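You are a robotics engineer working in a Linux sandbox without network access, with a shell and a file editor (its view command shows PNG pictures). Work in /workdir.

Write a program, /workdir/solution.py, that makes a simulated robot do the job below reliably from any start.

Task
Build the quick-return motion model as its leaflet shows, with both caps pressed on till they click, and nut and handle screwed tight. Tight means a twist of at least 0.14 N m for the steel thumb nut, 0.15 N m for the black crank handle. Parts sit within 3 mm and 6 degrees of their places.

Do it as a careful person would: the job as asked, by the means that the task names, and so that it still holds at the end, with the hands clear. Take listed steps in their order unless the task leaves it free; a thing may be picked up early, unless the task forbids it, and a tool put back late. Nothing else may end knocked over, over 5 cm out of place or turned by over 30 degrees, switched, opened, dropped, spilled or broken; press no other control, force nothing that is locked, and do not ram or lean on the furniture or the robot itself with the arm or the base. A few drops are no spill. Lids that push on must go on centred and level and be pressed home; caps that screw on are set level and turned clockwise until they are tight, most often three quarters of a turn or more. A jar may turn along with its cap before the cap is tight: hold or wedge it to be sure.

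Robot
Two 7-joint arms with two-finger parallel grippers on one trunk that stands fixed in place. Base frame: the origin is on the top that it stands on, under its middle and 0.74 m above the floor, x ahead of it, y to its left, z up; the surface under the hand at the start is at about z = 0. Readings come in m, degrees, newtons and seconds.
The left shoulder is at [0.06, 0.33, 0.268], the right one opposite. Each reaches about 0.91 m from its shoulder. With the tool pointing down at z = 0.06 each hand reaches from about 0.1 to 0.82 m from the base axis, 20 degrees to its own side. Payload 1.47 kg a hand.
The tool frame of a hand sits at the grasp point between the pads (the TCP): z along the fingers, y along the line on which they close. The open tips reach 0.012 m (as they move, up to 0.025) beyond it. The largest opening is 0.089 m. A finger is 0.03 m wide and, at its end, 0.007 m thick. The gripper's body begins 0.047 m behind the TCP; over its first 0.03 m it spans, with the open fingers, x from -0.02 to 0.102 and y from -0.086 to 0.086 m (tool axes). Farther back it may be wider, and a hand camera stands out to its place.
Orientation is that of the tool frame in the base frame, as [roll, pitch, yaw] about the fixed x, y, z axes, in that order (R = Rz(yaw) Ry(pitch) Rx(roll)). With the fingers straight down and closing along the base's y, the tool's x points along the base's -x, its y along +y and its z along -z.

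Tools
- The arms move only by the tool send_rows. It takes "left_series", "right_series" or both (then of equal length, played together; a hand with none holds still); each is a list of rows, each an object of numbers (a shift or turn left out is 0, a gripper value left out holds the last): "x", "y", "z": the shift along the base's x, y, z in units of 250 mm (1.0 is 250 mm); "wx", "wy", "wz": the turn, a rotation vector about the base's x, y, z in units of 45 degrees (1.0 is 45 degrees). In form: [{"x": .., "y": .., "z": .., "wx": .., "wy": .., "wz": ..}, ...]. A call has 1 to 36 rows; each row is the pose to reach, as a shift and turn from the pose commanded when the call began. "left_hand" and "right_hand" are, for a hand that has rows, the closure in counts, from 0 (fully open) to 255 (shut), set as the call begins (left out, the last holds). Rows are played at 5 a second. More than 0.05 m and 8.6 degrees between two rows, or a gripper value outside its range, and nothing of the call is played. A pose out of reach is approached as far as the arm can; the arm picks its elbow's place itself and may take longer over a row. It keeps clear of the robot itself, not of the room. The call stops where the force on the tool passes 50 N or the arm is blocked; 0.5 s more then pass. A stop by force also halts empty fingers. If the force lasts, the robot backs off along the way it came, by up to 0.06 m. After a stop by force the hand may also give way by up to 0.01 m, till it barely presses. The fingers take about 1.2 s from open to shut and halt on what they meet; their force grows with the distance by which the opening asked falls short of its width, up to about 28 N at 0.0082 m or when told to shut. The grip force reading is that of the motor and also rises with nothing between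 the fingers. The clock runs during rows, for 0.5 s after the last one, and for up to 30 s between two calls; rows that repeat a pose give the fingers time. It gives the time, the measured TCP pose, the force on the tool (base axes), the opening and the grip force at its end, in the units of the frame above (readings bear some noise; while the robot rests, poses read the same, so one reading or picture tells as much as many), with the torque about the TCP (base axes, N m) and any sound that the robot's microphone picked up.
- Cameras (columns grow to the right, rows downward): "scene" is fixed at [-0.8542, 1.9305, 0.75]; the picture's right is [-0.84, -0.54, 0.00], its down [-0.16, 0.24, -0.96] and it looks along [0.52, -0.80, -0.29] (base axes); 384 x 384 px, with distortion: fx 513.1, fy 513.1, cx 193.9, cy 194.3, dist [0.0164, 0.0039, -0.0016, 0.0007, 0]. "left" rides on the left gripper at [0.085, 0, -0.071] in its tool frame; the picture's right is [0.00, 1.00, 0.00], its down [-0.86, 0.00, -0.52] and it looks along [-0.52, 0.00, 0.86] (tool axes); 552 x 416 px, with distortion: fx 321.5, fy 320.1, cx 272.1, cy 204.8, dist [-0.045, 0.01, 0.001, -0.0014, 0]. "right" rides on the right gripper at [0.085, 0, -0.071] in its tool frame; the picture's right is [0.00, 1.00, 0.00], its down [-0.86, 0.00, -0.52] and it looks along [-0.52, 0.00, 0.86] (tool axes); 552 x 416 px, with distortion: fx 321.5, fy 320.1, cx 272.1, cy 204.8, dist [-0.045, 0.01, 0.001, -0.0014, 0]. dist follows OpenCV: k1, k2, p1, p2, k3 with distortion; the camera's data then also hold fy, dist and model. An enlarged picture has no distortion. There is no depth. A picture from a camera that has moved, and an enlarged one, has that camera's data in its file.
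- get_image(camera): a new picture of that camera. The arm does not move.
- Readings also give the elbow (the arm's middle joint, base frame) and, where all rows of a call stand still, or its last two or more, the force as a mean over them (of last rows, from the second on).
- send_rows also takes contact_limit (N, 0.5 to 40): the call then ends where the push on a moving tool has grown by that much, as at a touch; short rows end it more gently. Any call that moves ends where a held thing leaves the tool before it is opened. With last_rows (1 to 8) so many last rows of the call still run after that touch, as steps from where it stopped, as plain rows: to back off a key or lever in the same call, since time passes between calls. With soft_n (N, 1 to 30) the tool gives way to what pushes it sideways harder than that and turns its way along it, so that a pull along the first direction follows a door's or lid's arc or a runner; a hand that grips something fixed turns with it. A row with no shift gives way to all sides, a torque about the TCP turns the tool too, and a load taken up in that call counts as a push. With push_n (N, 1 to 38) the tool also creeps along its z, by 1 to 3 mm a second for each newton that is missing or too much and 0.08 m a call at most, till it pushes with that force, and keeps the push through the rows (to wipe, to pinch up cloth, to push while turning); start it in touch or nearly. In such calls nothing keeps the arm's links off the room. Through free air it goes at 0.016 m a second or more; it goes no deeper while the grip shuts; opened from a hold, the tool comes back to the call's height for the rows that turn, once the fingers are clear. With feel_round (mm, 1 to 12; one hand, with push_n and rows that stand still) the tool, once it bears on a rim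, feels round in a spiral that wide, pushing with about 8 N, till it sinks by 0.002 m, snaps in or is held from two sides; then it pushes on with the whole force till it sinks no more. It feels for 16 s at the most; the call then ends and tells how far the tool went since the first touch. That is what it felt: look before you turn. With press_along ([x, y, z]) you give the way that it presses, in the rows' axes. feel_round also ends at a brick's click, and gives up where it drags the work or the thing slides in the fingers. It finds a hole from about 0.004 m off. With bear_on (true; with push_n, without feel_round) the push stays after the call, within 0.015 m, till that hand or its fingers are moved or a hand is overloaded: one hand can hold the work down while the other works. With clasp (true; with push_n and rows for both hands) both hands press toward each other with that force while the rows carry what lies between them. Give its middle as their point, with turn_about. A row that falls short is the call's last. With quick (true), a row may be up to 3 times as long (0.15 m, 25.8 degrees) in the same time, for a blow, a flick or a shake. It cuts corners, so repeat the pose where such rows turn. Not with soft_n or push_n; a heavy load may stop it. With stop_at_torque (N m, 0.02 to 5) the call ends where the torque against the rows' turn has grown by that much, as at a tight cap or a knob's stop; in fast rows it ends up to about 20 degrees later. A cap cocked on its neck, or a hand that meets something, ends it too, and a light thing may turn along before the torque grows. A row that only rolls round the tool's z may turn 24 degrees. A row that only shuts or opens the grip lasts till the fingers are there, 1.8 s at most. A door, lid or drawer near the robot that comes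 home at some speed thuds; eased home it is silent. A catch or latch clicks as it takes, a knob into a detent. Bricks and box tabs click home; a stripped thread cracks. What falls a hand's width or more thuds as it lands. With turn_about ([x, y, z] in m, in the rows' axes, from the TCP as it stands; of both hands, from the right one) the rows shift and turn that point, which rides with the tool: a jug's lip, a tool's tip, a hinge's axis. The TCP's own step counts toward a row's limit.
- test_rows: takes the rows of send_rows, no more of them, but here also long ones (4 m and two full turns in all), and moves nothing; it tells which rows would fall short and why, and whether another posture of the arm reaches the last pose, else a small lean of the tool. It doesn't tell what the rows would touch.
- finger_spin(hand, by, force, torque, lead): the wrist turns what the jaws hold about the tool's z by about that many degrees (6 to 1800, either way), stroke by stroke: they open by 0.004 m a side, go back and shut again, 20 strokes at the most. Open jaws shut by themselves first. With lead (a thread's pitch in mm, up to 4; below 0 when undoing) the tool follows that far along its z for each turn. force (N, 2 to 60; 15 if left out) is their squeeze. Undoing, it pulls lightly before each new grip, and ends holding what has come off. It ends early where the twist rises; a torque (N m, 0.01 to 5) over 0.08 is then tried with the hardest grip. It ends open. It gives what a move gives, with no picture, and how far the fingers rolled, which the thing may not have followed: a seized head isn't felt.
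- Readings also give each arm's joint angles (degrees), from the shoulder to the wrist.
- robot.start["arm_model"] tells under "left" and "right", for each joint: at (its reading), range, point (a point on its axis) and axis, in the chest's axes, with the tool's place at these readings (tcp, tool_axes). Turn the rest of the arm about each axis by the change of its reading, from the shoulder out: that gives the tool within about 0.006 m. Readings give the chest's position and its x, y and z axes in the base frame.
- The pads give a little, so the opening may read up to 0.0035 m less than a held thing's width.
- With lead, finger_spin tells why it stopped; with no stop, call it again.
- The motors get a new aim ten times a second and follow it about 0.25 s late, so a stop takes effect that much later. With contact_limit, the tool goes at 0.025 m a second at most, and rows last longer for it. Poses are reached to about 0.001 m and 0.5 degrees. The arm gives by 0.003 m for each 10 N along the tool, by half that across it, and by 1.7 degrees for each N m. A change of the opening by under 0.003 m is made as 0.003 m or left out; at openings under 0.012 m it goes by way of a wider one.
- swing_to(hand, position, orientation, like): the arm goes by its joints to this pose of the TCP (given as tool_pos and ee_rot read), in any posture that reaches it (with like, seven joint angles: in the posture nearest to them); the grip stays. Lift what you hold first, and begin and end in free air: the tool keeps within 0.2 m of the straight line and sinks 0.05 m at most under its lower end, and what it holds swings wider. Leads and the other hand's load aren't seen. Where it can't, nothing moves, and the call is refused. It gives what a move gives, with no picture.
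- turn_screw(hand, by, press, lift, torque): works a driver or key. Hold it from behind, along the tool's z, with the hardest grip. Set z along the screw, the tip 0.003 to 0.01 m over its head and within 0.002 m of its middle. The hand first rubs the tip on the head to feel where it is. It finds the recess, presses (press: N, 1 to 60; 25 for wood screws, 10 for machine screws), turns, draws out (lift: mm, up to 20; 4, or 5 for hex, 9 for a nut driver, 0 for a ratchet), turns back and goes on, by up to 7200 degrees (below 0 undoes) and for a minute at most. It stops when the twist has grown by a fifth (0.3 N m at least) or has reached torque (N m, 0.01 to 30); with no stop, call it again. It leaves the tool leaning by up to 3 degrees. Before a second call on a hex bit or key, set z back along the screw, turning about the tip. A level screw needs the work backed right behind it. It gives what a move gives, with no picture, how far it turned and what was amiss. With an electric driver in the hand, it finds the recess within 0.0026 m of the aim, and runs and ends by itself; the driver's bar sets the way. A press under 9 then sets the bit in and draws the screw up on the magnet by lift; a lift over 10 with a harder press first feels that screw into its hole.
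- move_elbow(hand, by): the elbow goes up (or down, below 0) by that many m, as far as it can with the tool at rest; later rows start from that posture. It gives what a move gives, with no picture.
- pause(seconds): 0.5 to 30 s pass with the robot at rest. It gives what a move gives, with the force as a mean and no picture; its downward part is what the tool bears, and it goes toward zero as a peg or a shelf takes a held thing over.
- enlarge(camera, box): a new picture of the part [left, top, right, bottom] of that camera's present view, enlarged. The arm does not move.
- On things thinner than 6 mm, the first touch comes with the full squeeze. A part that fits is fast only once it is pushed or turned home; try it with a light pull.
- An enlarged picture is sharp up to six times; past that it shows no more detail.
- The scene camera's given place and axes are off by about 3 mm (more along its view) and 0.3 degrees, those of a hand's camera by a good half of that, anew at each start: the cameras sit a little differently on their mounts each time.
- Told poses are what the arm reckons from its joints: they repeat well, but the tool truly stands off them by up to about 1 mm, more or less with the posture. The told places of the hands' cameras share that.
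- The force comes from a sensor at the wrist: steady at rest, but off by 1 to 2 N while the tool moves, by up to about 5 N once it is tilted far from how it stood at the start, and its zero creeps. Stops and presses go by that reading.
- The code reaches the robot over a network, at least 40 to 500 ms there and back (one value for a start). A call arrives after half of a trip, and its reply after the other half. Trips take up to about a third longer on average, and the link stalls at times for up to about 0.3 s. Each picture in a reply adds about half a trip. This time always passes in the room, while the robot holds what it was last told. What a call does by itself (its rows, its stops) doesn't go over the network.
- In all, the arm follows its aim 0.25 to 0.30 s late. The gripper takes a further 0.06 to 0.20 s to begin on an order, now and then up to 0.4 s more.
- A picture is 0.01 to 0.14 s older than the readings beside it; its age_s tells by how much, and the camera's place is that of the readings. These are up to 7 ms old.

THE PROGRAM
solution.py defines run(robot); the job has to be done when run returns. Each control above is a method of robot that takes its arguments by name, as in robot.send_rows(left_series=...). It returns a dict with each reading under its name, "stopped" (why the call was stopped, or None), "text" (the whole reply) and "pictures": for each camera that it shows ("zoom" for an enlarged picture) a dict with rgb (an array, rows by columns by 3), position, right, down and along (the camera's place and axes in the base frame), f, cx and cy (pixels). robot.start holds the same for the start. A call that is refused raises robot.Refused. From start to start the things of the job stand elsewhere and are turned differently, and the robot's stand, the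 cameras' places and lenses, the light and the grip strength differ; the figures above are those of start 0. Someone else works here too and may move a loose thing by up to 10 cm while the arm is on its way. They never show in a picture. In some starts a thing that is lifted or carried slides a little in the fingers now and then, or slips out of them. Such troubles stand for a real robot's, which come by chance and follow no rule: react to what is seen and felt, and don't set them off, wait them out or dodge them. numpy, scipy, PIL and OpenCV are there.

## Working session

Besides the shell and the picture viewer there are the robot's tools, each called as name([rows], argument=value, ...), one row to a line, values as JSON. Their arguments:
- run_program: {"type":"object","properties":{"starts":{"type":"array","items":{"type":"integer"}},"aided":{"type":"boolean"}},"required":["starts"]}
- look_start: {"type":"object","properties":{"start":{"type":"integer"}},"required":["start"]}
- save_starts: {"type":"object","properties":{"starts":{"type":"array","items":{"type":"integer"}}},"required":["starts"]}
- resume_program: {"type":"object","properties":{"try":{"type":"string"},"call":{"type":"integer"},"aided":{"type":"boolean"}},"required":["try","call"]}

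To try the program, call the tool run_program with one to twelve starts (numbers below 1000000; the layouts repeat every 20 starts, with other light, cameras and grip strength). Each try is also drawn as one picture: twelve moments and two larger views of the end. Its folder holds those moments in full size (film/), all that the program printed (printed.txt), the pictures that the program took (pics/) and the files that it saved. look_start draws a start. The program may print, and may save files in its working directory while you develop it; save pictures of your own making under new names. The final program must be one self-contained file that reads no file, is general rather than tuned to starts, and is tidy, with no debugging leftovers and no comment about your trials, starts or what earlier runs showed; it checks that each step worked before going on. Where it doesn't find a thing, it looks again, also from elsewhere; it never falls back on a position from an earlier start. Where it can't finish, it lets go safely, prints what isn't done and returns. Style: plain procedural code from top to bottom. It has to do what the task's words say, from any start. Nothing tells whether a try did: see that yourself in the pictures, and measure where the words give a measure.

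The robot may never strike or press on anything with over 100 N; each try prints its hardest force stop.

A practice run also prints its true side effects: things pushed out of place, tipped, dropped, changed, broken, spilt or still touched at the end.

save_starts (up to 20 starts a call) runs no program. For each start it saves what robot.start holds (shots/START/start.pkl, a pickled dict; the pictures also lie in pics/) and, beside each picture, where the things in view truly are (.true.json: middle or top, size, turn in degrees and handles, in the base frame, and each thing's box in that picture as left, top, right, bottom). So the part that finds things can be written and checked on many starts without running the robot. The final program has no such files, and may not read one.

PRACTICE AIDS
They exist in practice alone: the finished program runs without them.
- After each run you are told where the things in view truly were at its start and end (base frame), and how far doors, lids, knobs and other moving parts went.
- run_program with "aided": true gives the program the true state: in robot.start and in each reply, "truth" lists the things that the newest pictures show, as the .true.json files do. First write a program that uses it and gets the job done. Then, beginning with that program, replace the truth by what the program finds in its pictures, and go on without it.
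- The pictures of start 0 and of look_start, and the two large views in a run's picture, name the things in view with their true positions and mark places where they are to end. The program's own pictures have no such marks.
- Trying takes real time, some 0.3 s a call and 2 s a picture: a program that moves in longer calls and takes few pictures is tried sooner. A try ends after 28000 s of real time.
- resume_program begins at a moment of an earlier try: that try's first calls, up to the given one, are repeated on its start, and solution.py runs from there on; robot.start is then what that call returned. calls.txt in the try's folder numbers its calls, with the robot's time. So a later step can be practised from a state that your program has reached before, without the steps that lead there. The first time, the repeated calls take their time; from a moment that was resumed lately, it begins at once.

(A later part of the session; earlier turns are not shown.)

```bash
cd /workdir && ls -la . src dev data | head -120 && wc -l src/*.py && cat src/00* src/10_geom.py
```

```text
.:
total 88
drwxr-xr-x 11 agent agent  4096 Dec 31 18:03 .
drwxr-xr-x 22 root  root   4096 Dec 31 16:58 ..
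drwxr-xr-x  2 agent agent  4096 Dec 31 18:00 __pycache__
drwxr-xr-x  2 agent agent  4096 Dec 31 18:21 data
drwxr-xr-x  2 agent agent  4096 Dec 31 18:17 dev
-rw-r--r--  1 agent agent   322 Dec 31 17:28 mont.py
drwxr-xr-x  2 agent agent  4096 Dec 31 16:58 pics
drwxr-xr-x 38 agent agent  4096 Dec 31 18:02 runs
drwxr-xr-x 22 agent agent  4096 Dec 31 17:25 shots
-rw-r--r--  1 agent agent 31526 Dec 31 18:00 solution.py
drwxr-xr-x  2 agent agent  4096 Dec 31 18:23 src
drwxr-xr-x  3 agent agent  4096 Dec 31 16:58 start0
-rw-r--r--  1 agent agent   944 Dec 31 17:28 tab.py
drwxr-xr-x  2 agent agent  4096 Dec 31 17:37 v

data:
total 899324
drwxr-xr-x  2 agent agent     4096 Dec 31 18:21 .
drwxr-xr-x 11 agent agent     4096 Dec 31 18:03 ..
-rw-r--r--  1 agent agent     3947 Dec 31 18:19 found20.pkl
-rw-r--r--  1 agent agent     3947 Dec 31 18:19 found21.pkl
-rw-r--r--  1 agent agent     3947 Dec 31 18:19 found22.pkl
-rw-r--r--  1 agent agent     3947 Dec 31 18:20 found23.pkl
-rw-r--r--  1 agent agent     3947 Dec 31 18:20 found24.pkl
-rw-r--r--  1 agent agent     3947 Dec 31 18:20 found25.pkl
-rw-r--r--  1 agent agent     3947 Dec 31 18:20 found26.pkl
-rw-r--r--  1 agent agent     3947 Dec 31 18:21 found27.pkl
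-rw-r--r--  1 agent agent     3947 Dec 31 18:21 found28.pkl
-rw-r--r--  1 agent agent     3947 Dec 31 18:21 found29.pkl
-rw-r--r--  1 agent agent     3947 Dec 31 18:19 found30.pkl
-rw-r--r--  1 agent agent     3947 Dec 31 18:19 found31.pkl
-rw-r--r--  1 agent agent     3947 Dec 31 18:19 found32.pkl
-rw-r--r--  1 agent agent     3947 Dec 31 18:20 found33.pkl
-rw-r--r--  1 agent agent     3947 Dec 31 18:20 found34.pkl
-rw-r--r--  1 agent agent     3947 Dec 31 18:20 found35.pkl
-rw-r--r--  1 agent agent     3947 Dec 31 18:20 found36.pkl
-rw-r--r--  1 agent agent     3947 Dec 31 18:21 found37.pkl
-rw-r--r--  1 agent agent     3947 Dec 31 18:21 found38.pkl
-rw-r--r--  1 agent agent     3947 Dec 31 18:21 found39.pkl
-rw-r--r--  1 agent agent     6773 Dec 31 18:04 mounts.pkl
-rw-r--r--  1 agent agent 45996281 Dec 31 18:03 survey20.pkl
-rw-r--r--  1 agent agent 46004782 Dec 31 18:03 survey21.pkl
-rw-r--r--  1 agent agent 46054591 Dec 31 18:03 survey22.pkl
-rw-r--r--  1 agent agent 45988770 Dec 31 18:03 survey23.pkl
-rw-r--r--  1 agent agent 46039740 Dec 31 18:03 survey24.pkl
-rw-r--r--  1 agent agent 46039569 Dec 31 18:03 survey25.pkl
-rw-r--r--  1 agent agent 46063087 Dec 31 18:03 survey26.pkl
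-rw-r--r--  1 agent agent 46055581 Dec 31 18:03 survey27.pkl
-rw-r--r--  1 agent agent 46039569 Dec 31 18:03 survey28.pkl
-rw-r--r--  1 agent agent 46062104 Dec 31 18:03 survey29.pkl
-rw-r--r--  1 agent agent 46047082 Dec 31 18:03 survey30.pkl
-rw-r--r--  1 agent agent 46047253 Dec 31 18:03 survey31.pkl
-rw-r--r--  1 agent agent 45996281 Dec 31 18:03 survey32.pkl
-rw-r--r--  1 agent agent 46039740 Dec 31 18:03 survey33.pkl
-rw-r--r--  1 agent agent 46054591 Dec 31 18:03 survey34.pkl
-rw-r--r--  1 agent agent 46055583 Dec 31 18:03 survey35.pkl
-rw-r--r--  1 agent agent 46054764 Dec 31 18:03 survey36.pkl
-rw-r--r--  1 agent agent 46039742 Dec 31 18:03 survey37.pkl
-rw-r--r--  1 agent agent 46039742 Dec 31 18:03 survey38.pkl
-rw-r--r--  1 agent agent 46039742 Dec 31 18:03 survey39.pkl

dev:
total 112
drwxr-xr-x  2 agent agent 4096 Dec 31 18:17 .
drwxr-xr-x 11 agent agent 4096 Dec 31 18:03 ..
-rw-r--r--  1 agent agent  214 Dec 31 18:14 all3.sh
-rw-r--r--  1 agent agent 3380 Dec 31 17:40 base.py
-rwxr-xr-x  1 agent agent  113 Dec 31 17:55 build.sh
-rw-r--r--  1 agent agent 1541 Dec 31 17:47 c1.py
-rw-r--r--  1 agent agent 1766 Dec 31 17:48 c2.py
-rw-r--r--  1 agent agent  561 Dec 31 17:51 c3.py
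-rw-r--r--  1 agent agent 1602 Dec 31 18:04 c4.py
-rw-r--r--  1 agent agent 1071 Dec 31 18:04 c5.py
-rw-r--r--  1 agent agent  814 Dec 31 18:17 c6.py
-rw-r--r--  1 agent agent  739 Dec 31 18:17 c7.py
-rw-r--r--  1 agent agent 1011 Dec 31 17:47 cal.py
-rw-r--r--  1 agent agent  335 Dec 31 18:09 d1.py
-rw-r--r--  1 agent agent 1857 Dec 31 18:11 d2.py
-rw-r--r--  1 agent agent 2245 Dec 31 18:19 d3.py
-rw-r--r--  1 agent agent  351 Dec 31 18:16 d4.py
-rw-r--r--  1 agent agent  606 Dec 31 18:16 d5.py
-rw-r--r--  1 agent agent 1078 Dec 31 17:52 grid.py
-rw-r--r--  1 agent agent 4685 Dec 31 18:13 lib.py
-rw-r--r--  1 agent agent  638 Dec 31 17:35 m.py
-rw-r--r--  1 agent agent 7731 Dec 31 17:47 par.py
-rw-r--r--  1 agent agent 1210 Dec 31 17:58 t_acc.py
-rw-r--r--  1 agent agent  624 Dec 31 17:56 t_common.py
-rw-r--r--  1 agent agent 1744 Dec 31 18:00 t_survey.py
-rw-r--r--  1 agent agent  236 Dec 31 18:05 v1.py

src:
total 88
drwxr-xr-x  2 agent agent  4096 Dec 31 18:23 .
drwxr-xr-x 11 agent agent  4096 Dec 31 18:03 ..
-rw-r--r--  1 agent agent  9196 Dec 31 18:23 10_geom.py
-rw-r--r--  1 agent agent  8433 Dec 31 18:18 20_parts.py
-rw-r--r--  1 agent agent  7720 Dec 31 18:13 30_fit.py
-rw-r--r--  1 agent agent 17447 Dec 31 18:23 35_search.py
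-rw-r--r--  1 agent agent  9716 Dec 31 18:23 40_arm.py
-rw-r--r--  1 agent agent  5856 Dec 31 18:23 45_travel.py
-rw-r--r--  1 agent agent  6249 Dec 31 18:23 50_look.py
  208 src/10_geom.py
  130 src/20_parts.py
  139 src/30_fit.py
  305 src/35_search.py
  185 src/40_arm.py
  125 src/45_travel.py
  122 src/50_look.py
 1214 total
"""Builds the quick-return motion model. Lengths are in mm, angles in degrees, poses are 4 x 4 matrices."""
import functools
import itertools
from types import SimpleNamespace

import cv2
import numpy as np
from scipy.spatial import cKDTree
from scipy.spatial.transform import Rotation

X, Y, Z = np.eye(3)


class Record(SimpleNamespace):
    """Named values; two records are equal only if they are the same one."""
    __eq__, __ne__, __hash__ = object.__eq__, object.__ne__, object.__hash__


# ---------------------------------------------------------------- poses

def unit(v):
    v = np.asarray(v, float)
    return v / np.maximum(np.linalg.norm(v, axis=-1, keepdims=True), 1e-12)


def turn(axis, angle):
    return Rotation.from_rotvec(unit(axis) * angle, degrees=True).as_matrix()


def pose(position=(0, 0, 0), axes=np.eye(3)):
    result = np.eye(4)
    result[:3, :3], result[:3, 3] = axes, position
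    return result


def inverse(frame):
    return pose(-frame[:3, :3].T @ frame[:3, 3], frame[:3, :3].T)


def place(frame, points):
    return np.asarray(points, float) @ frame[:3, :3].T + frame[:3, 3]


def shifted(frame, shift):
    return pose(frame[:3, 3] + shift, frame[:3, :3])


def turned_about(frame, point, rotation):
    return pose(point + rotation @ (frame[:3, 3] - point), rotation @ frame[:3, :3])


def angle_between(a, b):
    return float(np.degrees(np.arccos(np.clip(unit(a) @ unit(b), -1, 1))))


def turn_size(rotation):
    return float(np.degrees(np.arccos(np.clip((np.trace(rotation) - 1) / 2, -1, 1))))


def turn_onto(a, b):
    """The smallest rotation that takes direction a to direction b."""
    axis = np.cross(a, b)
    if np.linalg.norm(axis) < 1e-9:
        axis = np.cross(a, X if abs(a[0]) < 0.9 else Y)
    return turn(axis, angle_between(a, b))


def heading(direction):
    return float(np.degrees(np.arctan2(direction[1], direction[0])))


# ---------------------------------------------------------------- shapes

def arc(centre, radius, first, last, count):
    angles = np.radians(np.linspace(first, last, count))
    return np.c_[centre[0] + radius * np.cos(angles), centre[1] + radius * np.sin(angles)]


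def rectangle(length, width, radius=0.0):
    """A counter-clockwise outline with rounded corners."""
    x, y = length / 2 - radius + 1e-3, width / 2 - radius + 1e-3
    count = 1 if radius == 0 else 4 if radius < 3 else 9
    corners = [(x, y), (-x, y), (-x, -y), (x, -y)]
    return np.vstack([arc(c, radius, 90 * i, 90 * i + 90, count) for i, c in enumerate(corners)])


def bevelled(bottom, top, bevel, grow=0.0):
    return [(grow - bevel, bottom), (grow, bottom + bevel), (grow, top - bevel), (grow - bevel, top)]


def solid(outline, profile, colour, at=(0, 0), ends=(-1, 1), hole=False):
    """An outline swept along z. The profile lists (growth, z); without an outline the growth is a radius.

    ends tells which way the faces look that adjoin the first and the last ring.
    """
    body = Record(profile=np.array(profile, float), colour=colour, at=np.array(at, float), ends=ends, hole=hole,
                  round=outline is None)
    if body.round:
        count = 96 if body.profile[:, 0].max() > 20 else 48 if body.profile[:, 0].max() > 5 else 24
        body.corners = np.zeros((count, 2))
        body.sides = arc((0, 0), 1, 180 / count, 360 + 180 / count, count + 1)[:-1]
    else:
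        body.corners = np.array(outline, float)
        body.sides = unit(np.roll(body.corners, -1, 0) - body.corners) @ [[0, -1], [1, 0]]
        body.origin = body.corners.min(0) - 3
        body.grid = max(0.1, np.ptp(body.corners, axis=0).max() / 1000)
        size = np.ceil((body.corners.max(0) + 3 - body.origin) / body.grid).astype(int)
        filled = np.zeros(size[::-1], np.uint8)
        cv2.fillPoly(filled, [np.round((body.corners - body.origin) / body.grid * 16).astype(np.int32)], 1, shift=4)
        body.distance = body.grid * (cv2.distanceTransform(1 - filled, cv2.DIST_L2, 5)
                                     - cv2.distanceTransform(filled, cv2.DIST_L2, 5) + filled)
    before = np.roll(body.sides, 1, 0)
    body.mitre = (body.sides + before) / (1 + (body.sides * before).sum(1, keepdims=True))
    return body


def peg(radius, bottom, top, at=(0, 0), bevel=1.0):
    return solid(None, [(radius, bottom), (radius, top - bevel), (radius - bevel, top)], "steel", at, (1, 1))


def bore(radius, bottom, top, at=(0, 0), bevel=0.3):
    return solid(None, bevelled(bottom, top, bevel, 0) * np.array([-1, 1]) + [radius, 0], None, at, hole=True)


def within(body, points, margin):
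    """Which points lie inside the body, grown by the margin."""
    z = points[..., 2]
    found = (z > body.profile[0, 1] - margin) & (z < body.profile[-1, 1] + margin)
    flat = points[found][:, :2] - body.at
    if body.round:
        distance = np.hypot(flat[:, 0], flat[:, 1])
    else:
        cell = np.clip(np.round((flat - body.origin) / body.grid), 0, np.array(body.distance.shape[::-1]) - 1)
        distance = body.distance[cell[:, 1].astype(int), cell[:, 0].astype(int)]
    found[found] = distance < np.interp(z[found], body.profile[:, 1], body.profile[:, 0]) + margin
    return found


def inside(bodies, points, margin=0.0):
    found = np.zeros(points.shape[:-1], bool)
    for body in bodies:
        if not body.hole:
            found |= within(body, points, margin)
    for body in bodies:
        if body.hole:
            found &= ~within(body, points, -margin + 0.02)
    return found


def spread(starts, ends, step):
    """Points along segments, with the number of each point's segment and the length that it stands for."""
    lengths = np.linalg.norm(ends - starts, axis=1)
    counts = np.where(lengths > 0.01, np.maximum(np.round(lengths / step), 1), 0).astype(int)
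    index = np.repeat(np.arange(len(starts)), counts)
    share = (np.arange(len(index)) - (np.cumsum(counts) - counts)[index] + 0.5) / counts[index]
    return starts[index] + share[:, None] * (ends - starts)[index], index, lengths[index] / counts[index]


def edges_and_skin(body, step):
    """Rows of (point, tangent, two face normals, length) along the edges, and of (point, normal) on the faces."""
    count, edges, skin = len(body.corners), [], []
    rings = [np.c_[body.at + body.corners + grow * body.mitre, np.full(count, z)] for grow, z in body.profile]
    faces = [np.tile(Z * body.ends[0], (count, 1))]
    for grow, rise in np.diff(body.profile, axis=0):
        faces.append(unit(np.c_[rise * body.sides, np.full(count, -grow)]) * (-1 if body.hole else 1))
    faces.append(np.tile(Z * body.ends[1], (count, 1)))
    for k, ring in enumerate(rings):
        ahead = np.roll(ring, -1, 0)
        points, i, length = spread(ring, ahead, step)
        edges.append(np.c_[points, unit(ahead - ring)[i], faces[k][i], faces[k + 1][i], length])
        if k + 1 < len(rings):
            upper = rings[k + 1]
            points, i, length = spread(ring, upper, step)
            edges.append(np.c_[points, unit(upper - ring)[i], faces[k + 1][i], faces[k + 1][i - 1], length])
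            levels = max(1, round(np.linalg.norm(upper - ring, axis=1).mean() / step))
            for share in (np.arange(levels) + 0.5) / levels:
                level = ring + share * (upper - ring)
                points, i, length = spread(level, np.roll(level, -1, 0), step)
                keep = np.diff(np.floor(np.cumsum(length) / step), prepend=0) > 0
                skin.append(np.c_[points, faces[k + 1][i]][keep])
    for ring, sign, end in ((rings[0], -1, body.ends[0]), (rings[-1], 1, body.ends[1])):
        if sign == end and not body.hole:
            spans = [np.arange(lo + step / 3, hi, step) for lo, hi in zip(ring.min(0)[:2], ring.max(0)[:2])]
            points = np.array(np.meshgrid(*spans, [ring[0, 2]])).reshape(3, -1).T
            points = points[within(body, points - 0.01 * sign * Z, 0.0)]
            skin.append(np.c_[points, np.tile(Z * sign, (len(points), 1))])
    return np.vstack(edges), np.vstack(skin)


def shape(bodies, step):
    """A model to fit to pictures and to check for collisions."""
    edges, skin, coloured = [], [], []
    for body in bodies:
        e, s = edges_and_skin(body, step)
        e = e[~inside(bodies, e[:, :3] + 0.3 * unit(e[:, 6:9] + e[:, 9:12]))]
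        s = s[~inside(bodies, s[:, :3] + 0.3 * s[:, 3:]) & inside(bodies, s[:, :3] - 0.3 * s[:, 3:])]
        e = e[np.abs(e[:, 5]) < 0.9] if body.hole and body.round else e
        edges.append(e)
        skin.append(s)
        coloured += [body.colour == bodies[0].colour] * len(s)
    edges, skin = np.vstack(edges), np.vstack(skin)
    low, high = edges[:, :3].min(0), edges[:, :3].max(0)
    return Record(bodies=bodies, colour=bodies[0].colour, step=step, bounds=np.array([low, high]),
                  centre=(low + high) / 2,
                  radius=float(np.linalg.norm(edges[:, :3] - (low + high) / 2, axis=1).max()),
                  edge=edges[:, :3], tangent=edges[:, 3:6], face_a=edges[:, 6:9], face_b=edges[:, 9:12],
                  length=edges[:, 12], crease=(edges[:, 6:9] * edges[:, 9:12]).sum(1) < 0.88,
                  skin=skin[:, :3], normal=skin[:, 3:], coloured=np.array(coloured))cat: 'src/00*': No such file or directory
```

```bash
cd /workdir && cat src/20_parts.py src/30_fit.py
```

```text
# ---------------------------------------------------------------- the kit

BOARD_TOP, TRAY_TOP = 16.0, 8.0
AXLE, PIVOT, TIMING_HOLE = np.array([-30.0, 32.0]), np.array([-130.0, 32.0]), np.array([-30.0, -1.0])
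CRANK, ARM_LENGTH, LINK_LENGTH = 22.0, 205.0, 75.0
RAM_TRACK, RAIL_TRACKS, RAIL_MIDDLE, ARROW_PLACE = 84.0, (64.5, 103.5), -36.0, (136.0, -36.0)
WHEEL_LEVEL, ARM_LEVEL, LINK_LEVEL = 19.0, 37.0, 46.0


def stud(bottom, shoulder, top, at):
    return solid(None, [(4, bottom), (4, shoulder - 0.5), (3.5, shoulder), (3, shoulder + 0.01), (3, top - 1), (2, top)],
                 "steel", at, (1, 1))


def polar(radius, angle, centre=(0, 0)):
    return arc(centre, radius, angle, angle, 1)[0]


def board_bodies():
    rail_pegs = [(x, RAIL_MIDDLE + y) for x in RAIL_TRACKS for y in (-48, 48)]
    arrow_pegs = [np.add(ARROW_PLACE, (0, y)) for y in (-22, 22)] + [polar(64, a, AXLE) for a in (-125, -80)]
    return [solid(rectangle(316, 212, 4), [(0, 0), (0, BOARD_TOP - 0.6), (-0.6, BOARD_TOP)], "white"),
            solid(None, [(12, BOARD_TOP), (12, WHEEL_LEVEL)], "black", AXLE, (1, 1)), peg(4, WHEEL_LEVEL, 35, AXLE),
            solid(None, [(13, BOARD_TOP), (13, ARM_LEVEL - 0.3), (12.7, ARM_LEVEL)], "black", PIVOT, (1, 1)),
            stud(ARM_LEVEL, 46, 56, PIVOT),
            solid(None, [(3.15, 6), (3.15, BOARD_TOP - 0.3), (3.45, BOARD_TOP)], None, TIMING_HOLE, (1, 1), True),
            *[peg(3, BOARD_TOP, 28, at) for at in rail_pegs], *[peg(2.5, BOARD_TOP, 25, at) for at in arrow_pegs]]


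def wheel_bodies():
    return [solid(None, bevelled(0, 8, 0.4, 44), "blue"),
            solid(rectangle(46, 24, 12), [(0, 8), (0, 17.7), (-0.3, 18)], "blue", (CRANK / 2, 0), (1, 1)),
            stud(18, 28, 38, (CRANK, 0)), bore(4.25, 0, 18), bore(3.25, 0, 8, (-33, 0))]


def arm_bodies():
    half = np.vstack([arc((ARM_LENGTH, 0), 10, 0, 90, 7), [(144, 10)], arc((137, 10.5), 7, 0, 90, 5),
                      arc((70, 10.5), 7, 90, 180, 5), [(63, 10)], arc((0, 0), 10, 90, 180, 7)])
    return [solid(np.vstack([half, half[-2:0:-1] * (1, -1)]), bevelled(0, 8, 0.4), "yellow"),
            peg(3, 8, 23, (ARM_LENGTH, 0)), bore(4.25, 0, 8, bevel=0.4),
            solid(rectangle(67, 20.8), bevelled(0, 8, -0.4), None, (103.5, 0), hole=True)]


def block_bodies():
    lower = [(-1.3, 0), (-1, 0.3), (-1, 1.3), (-0.4, 1.31), (0, 1.7)]
    return [solid(rectangle(20, 20), lower + [(grow, 10 - z) for grow, z in lower[::-1]], "brass"), bore(4.28, 0, 10)]


def double_arrow_bodies():
    half = np.array([(54, 0), (32, 14), (32, 6.5), (-32, 6.5), (-32, 14)])
    return [solid(np.vstack([half, -half]), bevelled(0, 12, 0.3), "red"), *[bore(2.8, 0, 12, (x, 0)) for x in (-22, 22)]]


def curved_arrow_bodies():
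    outline = np.vstack([arc((0, 0), 70.5, -135, -68.7, 16), polar(78.2, -68.7), polar(66.3, -47.3), polar(49.8, -68.7),
                         arc((0, 0), 57.5, -68.7, -135, 16)])
    return [solid(outline, bevelled(0, 12, 0.3), "red"), *[bore(2.8, 0, 12, polar(64, a)) for a in (-125, -80)]]


def faces(width, length, bottom, top, at=(0, 0), angle=0.0, cost=0.0):
    """Two opposite faces that the fingers can take; they run along the x axis of the frame."""
    spots = np.meshgrid(np.linspace(-length / 2, length / 2, 7), [0], np.linspace(-0.45, 0.45, 9) * (top - bottom))
    return Record(frame=pose((*at, (bottom + top) / 2), turn(Z, angle)), width=width, length=length, cost=cost,
                  height=top - bottom, spots=np.reshape(spots, (3, -1)).T)


def round_faces(radius, bottom, top):
    return [faces(2 * radius, 0, bottom, top, angle=angle) for angle in range(0, 180, 15)]


def kind(name, bodies, step, grips=(), spins=1, flips=False, rests=((X, 0),), fixed=False):
    """A kind of thing. spins: in how many ways it looks the same when turned about z (0 for a round thing);
    flips: it is the same upside down; rests: the turns that lay it on a side on which it can rest."""
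    model = shape(bodies, step)
    turns = [turn(Z, 360 / (spins or 24) * i) for i in range(spins or 24)]
    turns += [turn(X, 180) @ rotation for rotation in turns if flips]
    points = np.vstack([model.edge[model.crease], model.skin])
    slab = np.array([model.bounds[0], (*model.bounds[1, :2], bodies[0].profile[-1, 1])]) if model.radius > 150 else None
    if slab is not None:
        points = points[(points[:, 2] > slab[1, 2] + 0.1) | (np.arange(len(points)) < model.crease.sum())]
    cloud = points[np.unique(np.floor(points / 1.6), axis=0, return_index=True)[1]]
    return Record(name=name, model=model, grips=grips, spins=spins, flips=flips, fixed=fixed, slab=slab, cloud=cloud,
                  rests=[turn(*rest) for rest in rests], grasps=None,
                  alike=[turned_about(np.eye(4), model.centre * flips, rotation) for rotation in turns])


FACE_OR_SIDE, EITHER_FACE, ANY_WAY = ((X, 0), (X, 90)), ((X, 0), (X, 180)), ((X, 0), (X, 90), (X, 180))
BOARD = kind("motion board", board_bodies(), 1.5, fixed=True)
TRAY = kind("parts board", [solid(rectangle(260, 320), [(0, 0), (0, TRAY_TOP - 0.8), (-0.8, TRAY_TOP)], "sky")], 3.0, spins=2, fixed=True)
REST = kind("wooden rest", [solid(rectangle(28, 8), [(0, 0), (0, 10)], "wood")], 1.0, spins=2, fixed=True)
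HOLDER = kind("pin holder", [solid(None, [(8, 0), (8, 19)], "wood"), bore(3.5, 0, 19)], 1.0, spins=0, fixed=True)
TRAY_FITTINGS = ([(HOLDER, (92, -1.7)), (REST, (-87.3, 73.3)), (REST, (-87.3, -76.7))],
                 [(REST, (78, -62)), (REST, (78, -108))])
LEAFLET_WIDTH, LEAFLET_LEAN = 420.0, 27.0
WHEEL = kind("crank wheel", wheel_bodies(), 1.5, [faces(24, 22, 8, 18, (CRANK / 2, 0))], rests=EITHER_FACE)
PIN = kind("timing pin", [solid(None, [(8, 19), (8, 34), (7, 35)], "orange"),
                          solid(None, [(1.8, 0), (3, 1.2), (3, 19)], "steel", ends=(-1, -1))],
           0.7, round_faces(8, 19, 34), spins=0, rests=ANY_WAY)
ARM = kind("slotted arm", arm_bodies(), 1.5,
           [faces(35, 28, 0, 8, (x, 0), cost=cost) for x, cost in ((103, 0.1), (86, 0), (121, 0.3))]
           + [faces(20, 28, 0, 8, (x, 0), cost=cost) for x, cost in ((42, 0.4), (164, 0.9))], rests=EITHER_FACE)
BLOCK = kind("slide block", block_bodies(), 0.7, [faces(20, 19, 1.5, 8.5, angle=a) for a in (0, 90)],
             spins=4, flips=True, rests=FACE_OR_SIDE)
RAIL = kind("guide rail", [solid(rectangle(128, 12, 1), bevelled(0, 14, 0.5), "steel"),
                           *[bore(3.2, 0, 14, (x, 0), 0.5) for x in (-48, 48)]],
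            1.0, [faces(12, 28, 0, 14, (x, 0), cost=abs(x) / 40) for x in (0, -18, 18, -36, 36)], spins=2, flips=True,
            rests=FACE_OR_SIDE)
RAM = kind("ram", [solid(rectangle(44, 26), [(-0.3, 0), (0, 0.3), (0, 29.2), (-0.8, 30)], "green"), peg(3, 30, 44)],
           1.0, [faces(26, 28, 14, 29), faces(44, 25, 14, 29, angle=90, cost=0.3)], spins=2,
           rests=((X, 0), (X, 90), (Y, 90)))
LINK = kind("link", [solid(rectangle(93, 18, 9), bevelled(0, 6, 0.4), "black"),
                     *[bore(3.3, 0, 6, (x, 0), 0.4) for x in (-LINK_LENGTH / 2, LINK_LENGTH / 2)]],
            1.0, [faces(18, 28, 0, 6, (x, 0), cost=abs(x) / 20) for x in (0, -4, 4, -14, 14)], spins=2, flips=True)
CAP = kind("push cap", [solid(None, [(7.5, 0), (8, 0.5), (8, 11.5), (6.5, 13)], "white"),
                        solid(None, [(3.7, 0), (3.1, 0.6), (3.1, 9)], None, ends=(-1, -1), hole=True)],
           0.7, round_faces(8, 0.5, 11.5), spins=0, rests=ANY_WAY)
NUT = kind("thumb nut", [solid(None, bevelled(3, 13, 0.3, 10.7), "steel"),
                         solid(None, [(7, 0), (7.5, 0.5), (7.5, 3)], "steel", ends=(-1, -1)), bore(3.3, 0, 13, bevel=0.7)],
           0.7, round_faces(10.7, 3, 13), spins=0, rests=ANY_WAY)
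HANDLE = kind("crank handle", [solid(None, [(12.6, 0), (12.9, 0.3), (12.9, 10.8), (12.4, 11.1), (12.4, 19), (9.4, 22)],
                                     "black"),
                               solid(None, [(3.9, 0), (3.3, 0.6), (3.3, 12)], None, ends=(-1, -1), hole=True)],
              0.7, round_faces(12.9, 0.5, 19), spins=0, rests=ANY_WAY)
DOUBLE_ARROW = kind("double arrow", double_arrow_bodies(), 1.0,
                    [faces(13, 28, 0, 12, (x, 0), cost=abs(x) / 30) for x in (0, -12, 12)], spins=2, flips=True)
CURVED_ARROW = kind("curved arrow", curved_arrow_bodies(), 1.0,
                    [faces(14.6, 28, 0, 12, polar(63.2, a), a + 90, abs(a + 100) / 40) for a in range(-120, -85, 5)],
                    rests=EITHER_FACE)




# ---------------------------------------------------------------- fitting shapes to pictures

TO_OPPONENT = np.array([[0.3, 0.45, 0.25], [0.8, -0.8, 0.0], [0.4, 0.4, -0.8]], np.float32)


def make_view(rgb, camera, focal, centre, free=None):
    """A pinhole picture. camera is its pose (right, down, along); free marks the pixels that show the scene."""
    return Record(rgb=rgb, camera=camera, focal=focal, centre=np.array(centre, float), slopes={}, likeness={},
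                  free=np.ones(rgb.shape[:2], np.uint8) if free is None else free, covers=[], coarse=None)


def project(view, points):
    local = (points - view.camera[:3, 3]) @ view.camera[:3, :3]
    depth = np.maximum(local[..., 2], 1.0)
    return view.centre + view.focal * local[..., :2] / depth[..., None], depth


def sample(image, pixels):
    grid = pixels.astype(np.float32)
    if grid.ndim == 2:
        return sample(image, grid[:, None])[:, 0]
    return cv2.remap(image, grid, None, cv2.INTER_LINEAR, borderMode=cv2.BORDER_CONSTANT, borderValue=0)


def slopes(view, level):
    """Gradients of brightness and two colour differences, and the brightness, on a picture halved level times."""
    if level not in view.slopes:
        image = view.rgb.astype(np.float32) @ TO_OPPONENT.T
        for _ in range(level):
            image = cv2.pyrDown(image)
        image = cv2.GaussianBlur(image, (0, 0), 0.8 if level == 0 else 0.5)
        view.slopes[level] = (cv2.Scharr(image, -1, 1, 0) / 32, cv2.Scharr(image, -1, 0, 1) / 32,
                              cv2.GaussianBlur(image[..., 0], (0, 0), 2.0))
    return view.slopes[level]


def hidden(model, points, eye):
    """Which points of the model's own frame lie behind the model as seen from the eye."""
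    sight = unit(eye - points)
    limits = (model.bounds[:, None] - points) / np.where(np.abs(sight) < 1e-6, 1e-6, sight)
    enter, leave = np.maximum(limits.min(0).max(1), 0.4), limits.max(0).min(1)
    found = enter < leave
    reach = enter[found, None] + (leave - enter)[found, None] * np.linspace(0.03, 0.98, 20) ** 1.5
    found[found] = inside(model.bodies, points[found, None] + sight[found, None] * reach[..., None], -0.1).any(1)
    return found


def visible(model, frame, view, points, others):
    """Which points of the model's frame show in the view, past the model itself and the other things."""
    world = place(frame, points)
    pixels = project(view, world)[0]
    shown = sample(view.free, pixels) > 0 if len(points) else np.zeros(0, bool)
    for cover, where in [(model, frame), *view.covers, *others]:
        back = inverse(where)
        shown[shown] = ~hidden(cover, place(back, world[shown]), place(back, view.camera[:3, 3]))
    return shown


def edges_in_view(model, frame, view, others=(), most=500):
    """The numbers of the edge points that show, and which of them are on the outline."""
    sight = place(inverse(frame), view.camera[:3, 3]) - model.edge
    a, b = (sight * model.face_a).sum(1) > 0, (sight * model.face_b).sum(1) > 0
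    end_on = np.abs((unit(sight) * model.tangent).sum(1)) > 0.97
    index = np.flatnonzero(((a != b) | (a & model.crease)) & ~end_on)
    index = index[sample(view.free, project(view, place(frame, model.edge[index]))[0]) > 0] if len(index) else index
    index = index[::1 + len(index) // (2 * most)]
    lifted = model.edge[index] + 0.15 * unit(model.face_a[index] + model.face_b[index])
    index = index[visible(model, frame, view, lifted, others)]
    return index, (a != b)[index]


def match_edges(model, frame, view, index, reach):
    """Looks across each edge point for the picture's nearest clear edge, up to about reach mm away."""
    points = place(frame, model.edge[index])
    pixels, depth = project(view, points)
    run = project(view, points + 0.1 * model.tangent[index] @ frame[:3, :3].T)[0] - pixels
    along = unit(run)
    across = along @ [[0, -1], [1, 0]]
    scale = view.focal / np.median(depth)
    level = int(np.clip(np.log2(max(reach * scale / 4, 1)), 0, 3))
    span = max(reach * scale / 2 ** level, 2.0)
    offsets = np.arange(-np.ceil(span) - 1, np.ceil(span) + 1.1, 1.0)
    grid = pixels[:, None] / 2 ** level + offsets[:, None] * across[:, None]
    gx, gy, bright = slopes(view, level)
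    gx, gy = sample(gx, grid), sample(gy, grid)
    normal, tangent = across.astype(np.float32)[:, None, None], along.astype(np.float32)[:, None, None]
    crossing = np.linalg.norm(gx * normal[..., 0] + gy * normal[..., 1], axis=2)
    running = np.linalg.norm(gx * tangent[..., 0] + gy * tangent[..., 1], axis=2)
    floor = 1.2 + 0.012 * sample(bright, pixels / 2 ** level)[:, None]
    clear = np.maximum(crossing - 1.5 * running - 0.3 * floor, 0)
    clear = clear / (clear + floor)
    peak = (crossing[:, 1:-1] >= crossing[:, :-2]) & (crossing[:, 1:-1] > crossing[:, 2:])
    merit = peak * clear[:, 1:-1] * np.exp(-0.5 * (offsets[1:-1] / (0.7 * span)) ** 2)
    rows, best = np.arange(len(index)), merit.argmax(1) + 1
    left, mid, right = crossing[rows, best - 1], crossing[rows, best], crossing[rows, best + 1]
    fine = np.clip(0.5 * (left - right) / np.minimum(left - 2 * mid + right, -1e-6), -0.5, 0.5)
    sight = (pixels - view.centre) / view.focal
    direction = np.c_[across, -(across * sight).sum(1)] @ view.camera[:3, :3].T
    return Record(points=points, direction=direction, clear=clear[rows, best] * (merit.max(1) > 0),
                  miss=(offsets[best] + fine) * 2 ** level * depth / view.focal, scale=scale,
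                  length=model.length[index] * np.linalg.norm(run, axis=1) * depth / view.focal * 10)


def belief(frame, shifts, turns, axes=np.eye(3)):
    """What is known of a pose beforehand: its spreads along and about the given axes."""
    both = np.kron(np.eye(2), axes)
    return frame, both @ np.diag(np.r_[shifts, np.radians(turns)] ** -2.0) @ both.T


def refine(model, frame, views, reaches, others=(), prior=None):
    """Moves the pose till the model's edges lie on the pictures' edges, looking less far at each round."""
    for reach in reaches:
        shown = [(view, *edges_in_view(model, frame, view, others)) for view in views]
        for _ in range(3):
            centre = place(frame, model.centre)
            rows, misses, weights = [np.zeros((0, 6))], [[]], [[]]
            for view, index, outline in shown:
                if len(index) > 5:
                    m = match_edges(model, frame, view, index, reach)
                    rows.append(np.c_[m.direction, np.cross(m.points - centre, m.direction)])
                    misses.append(m.miss)
                    weights.append(m.clear * np.minimum(m.length, 1.0) * np.where(outline, 1.0, 0.6))
            rows, misses, weights = np.vstack(rows), np.concatenate(misses), np.concatenate(weights)
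            stiffness, pull = np.diag([0.02] * 3 + [0.02 * model.radius ** 2] * 3), np.zeros(6)
            if prior is not None:
                held = prior[1] * (0.1 + 0.25 * reach) ** 2
                stiffness = stiffness + held
                pull = held @ np.r_[place(prior[0], model.centre) - centre,
                                    Rotation.from_matrix(prior[0][:3, :3] @ frame[:3, :3].T).as_rotvec()]
            step = np.zeros(6)
            for softness in (0.6, 0.35, 0.25):
                robust = weights / (1 + ((misses - rows @ step) / (softness * reach)) ** 2) ** 2
                step = np.linalg.solve(rows.T * robust @ rows + stiffness, rows.T * robust @ misses + pull)
            frame = shifted(turned_about(frame, centre, Rotation.from_rotvec(step[3:]).as_matrix()), step[:3])
            if np.linalg.norm(step[:3]) + model.radius * np.linalg.norm(step[3:]) < 0.08 * reach:
                break
    return frame
```

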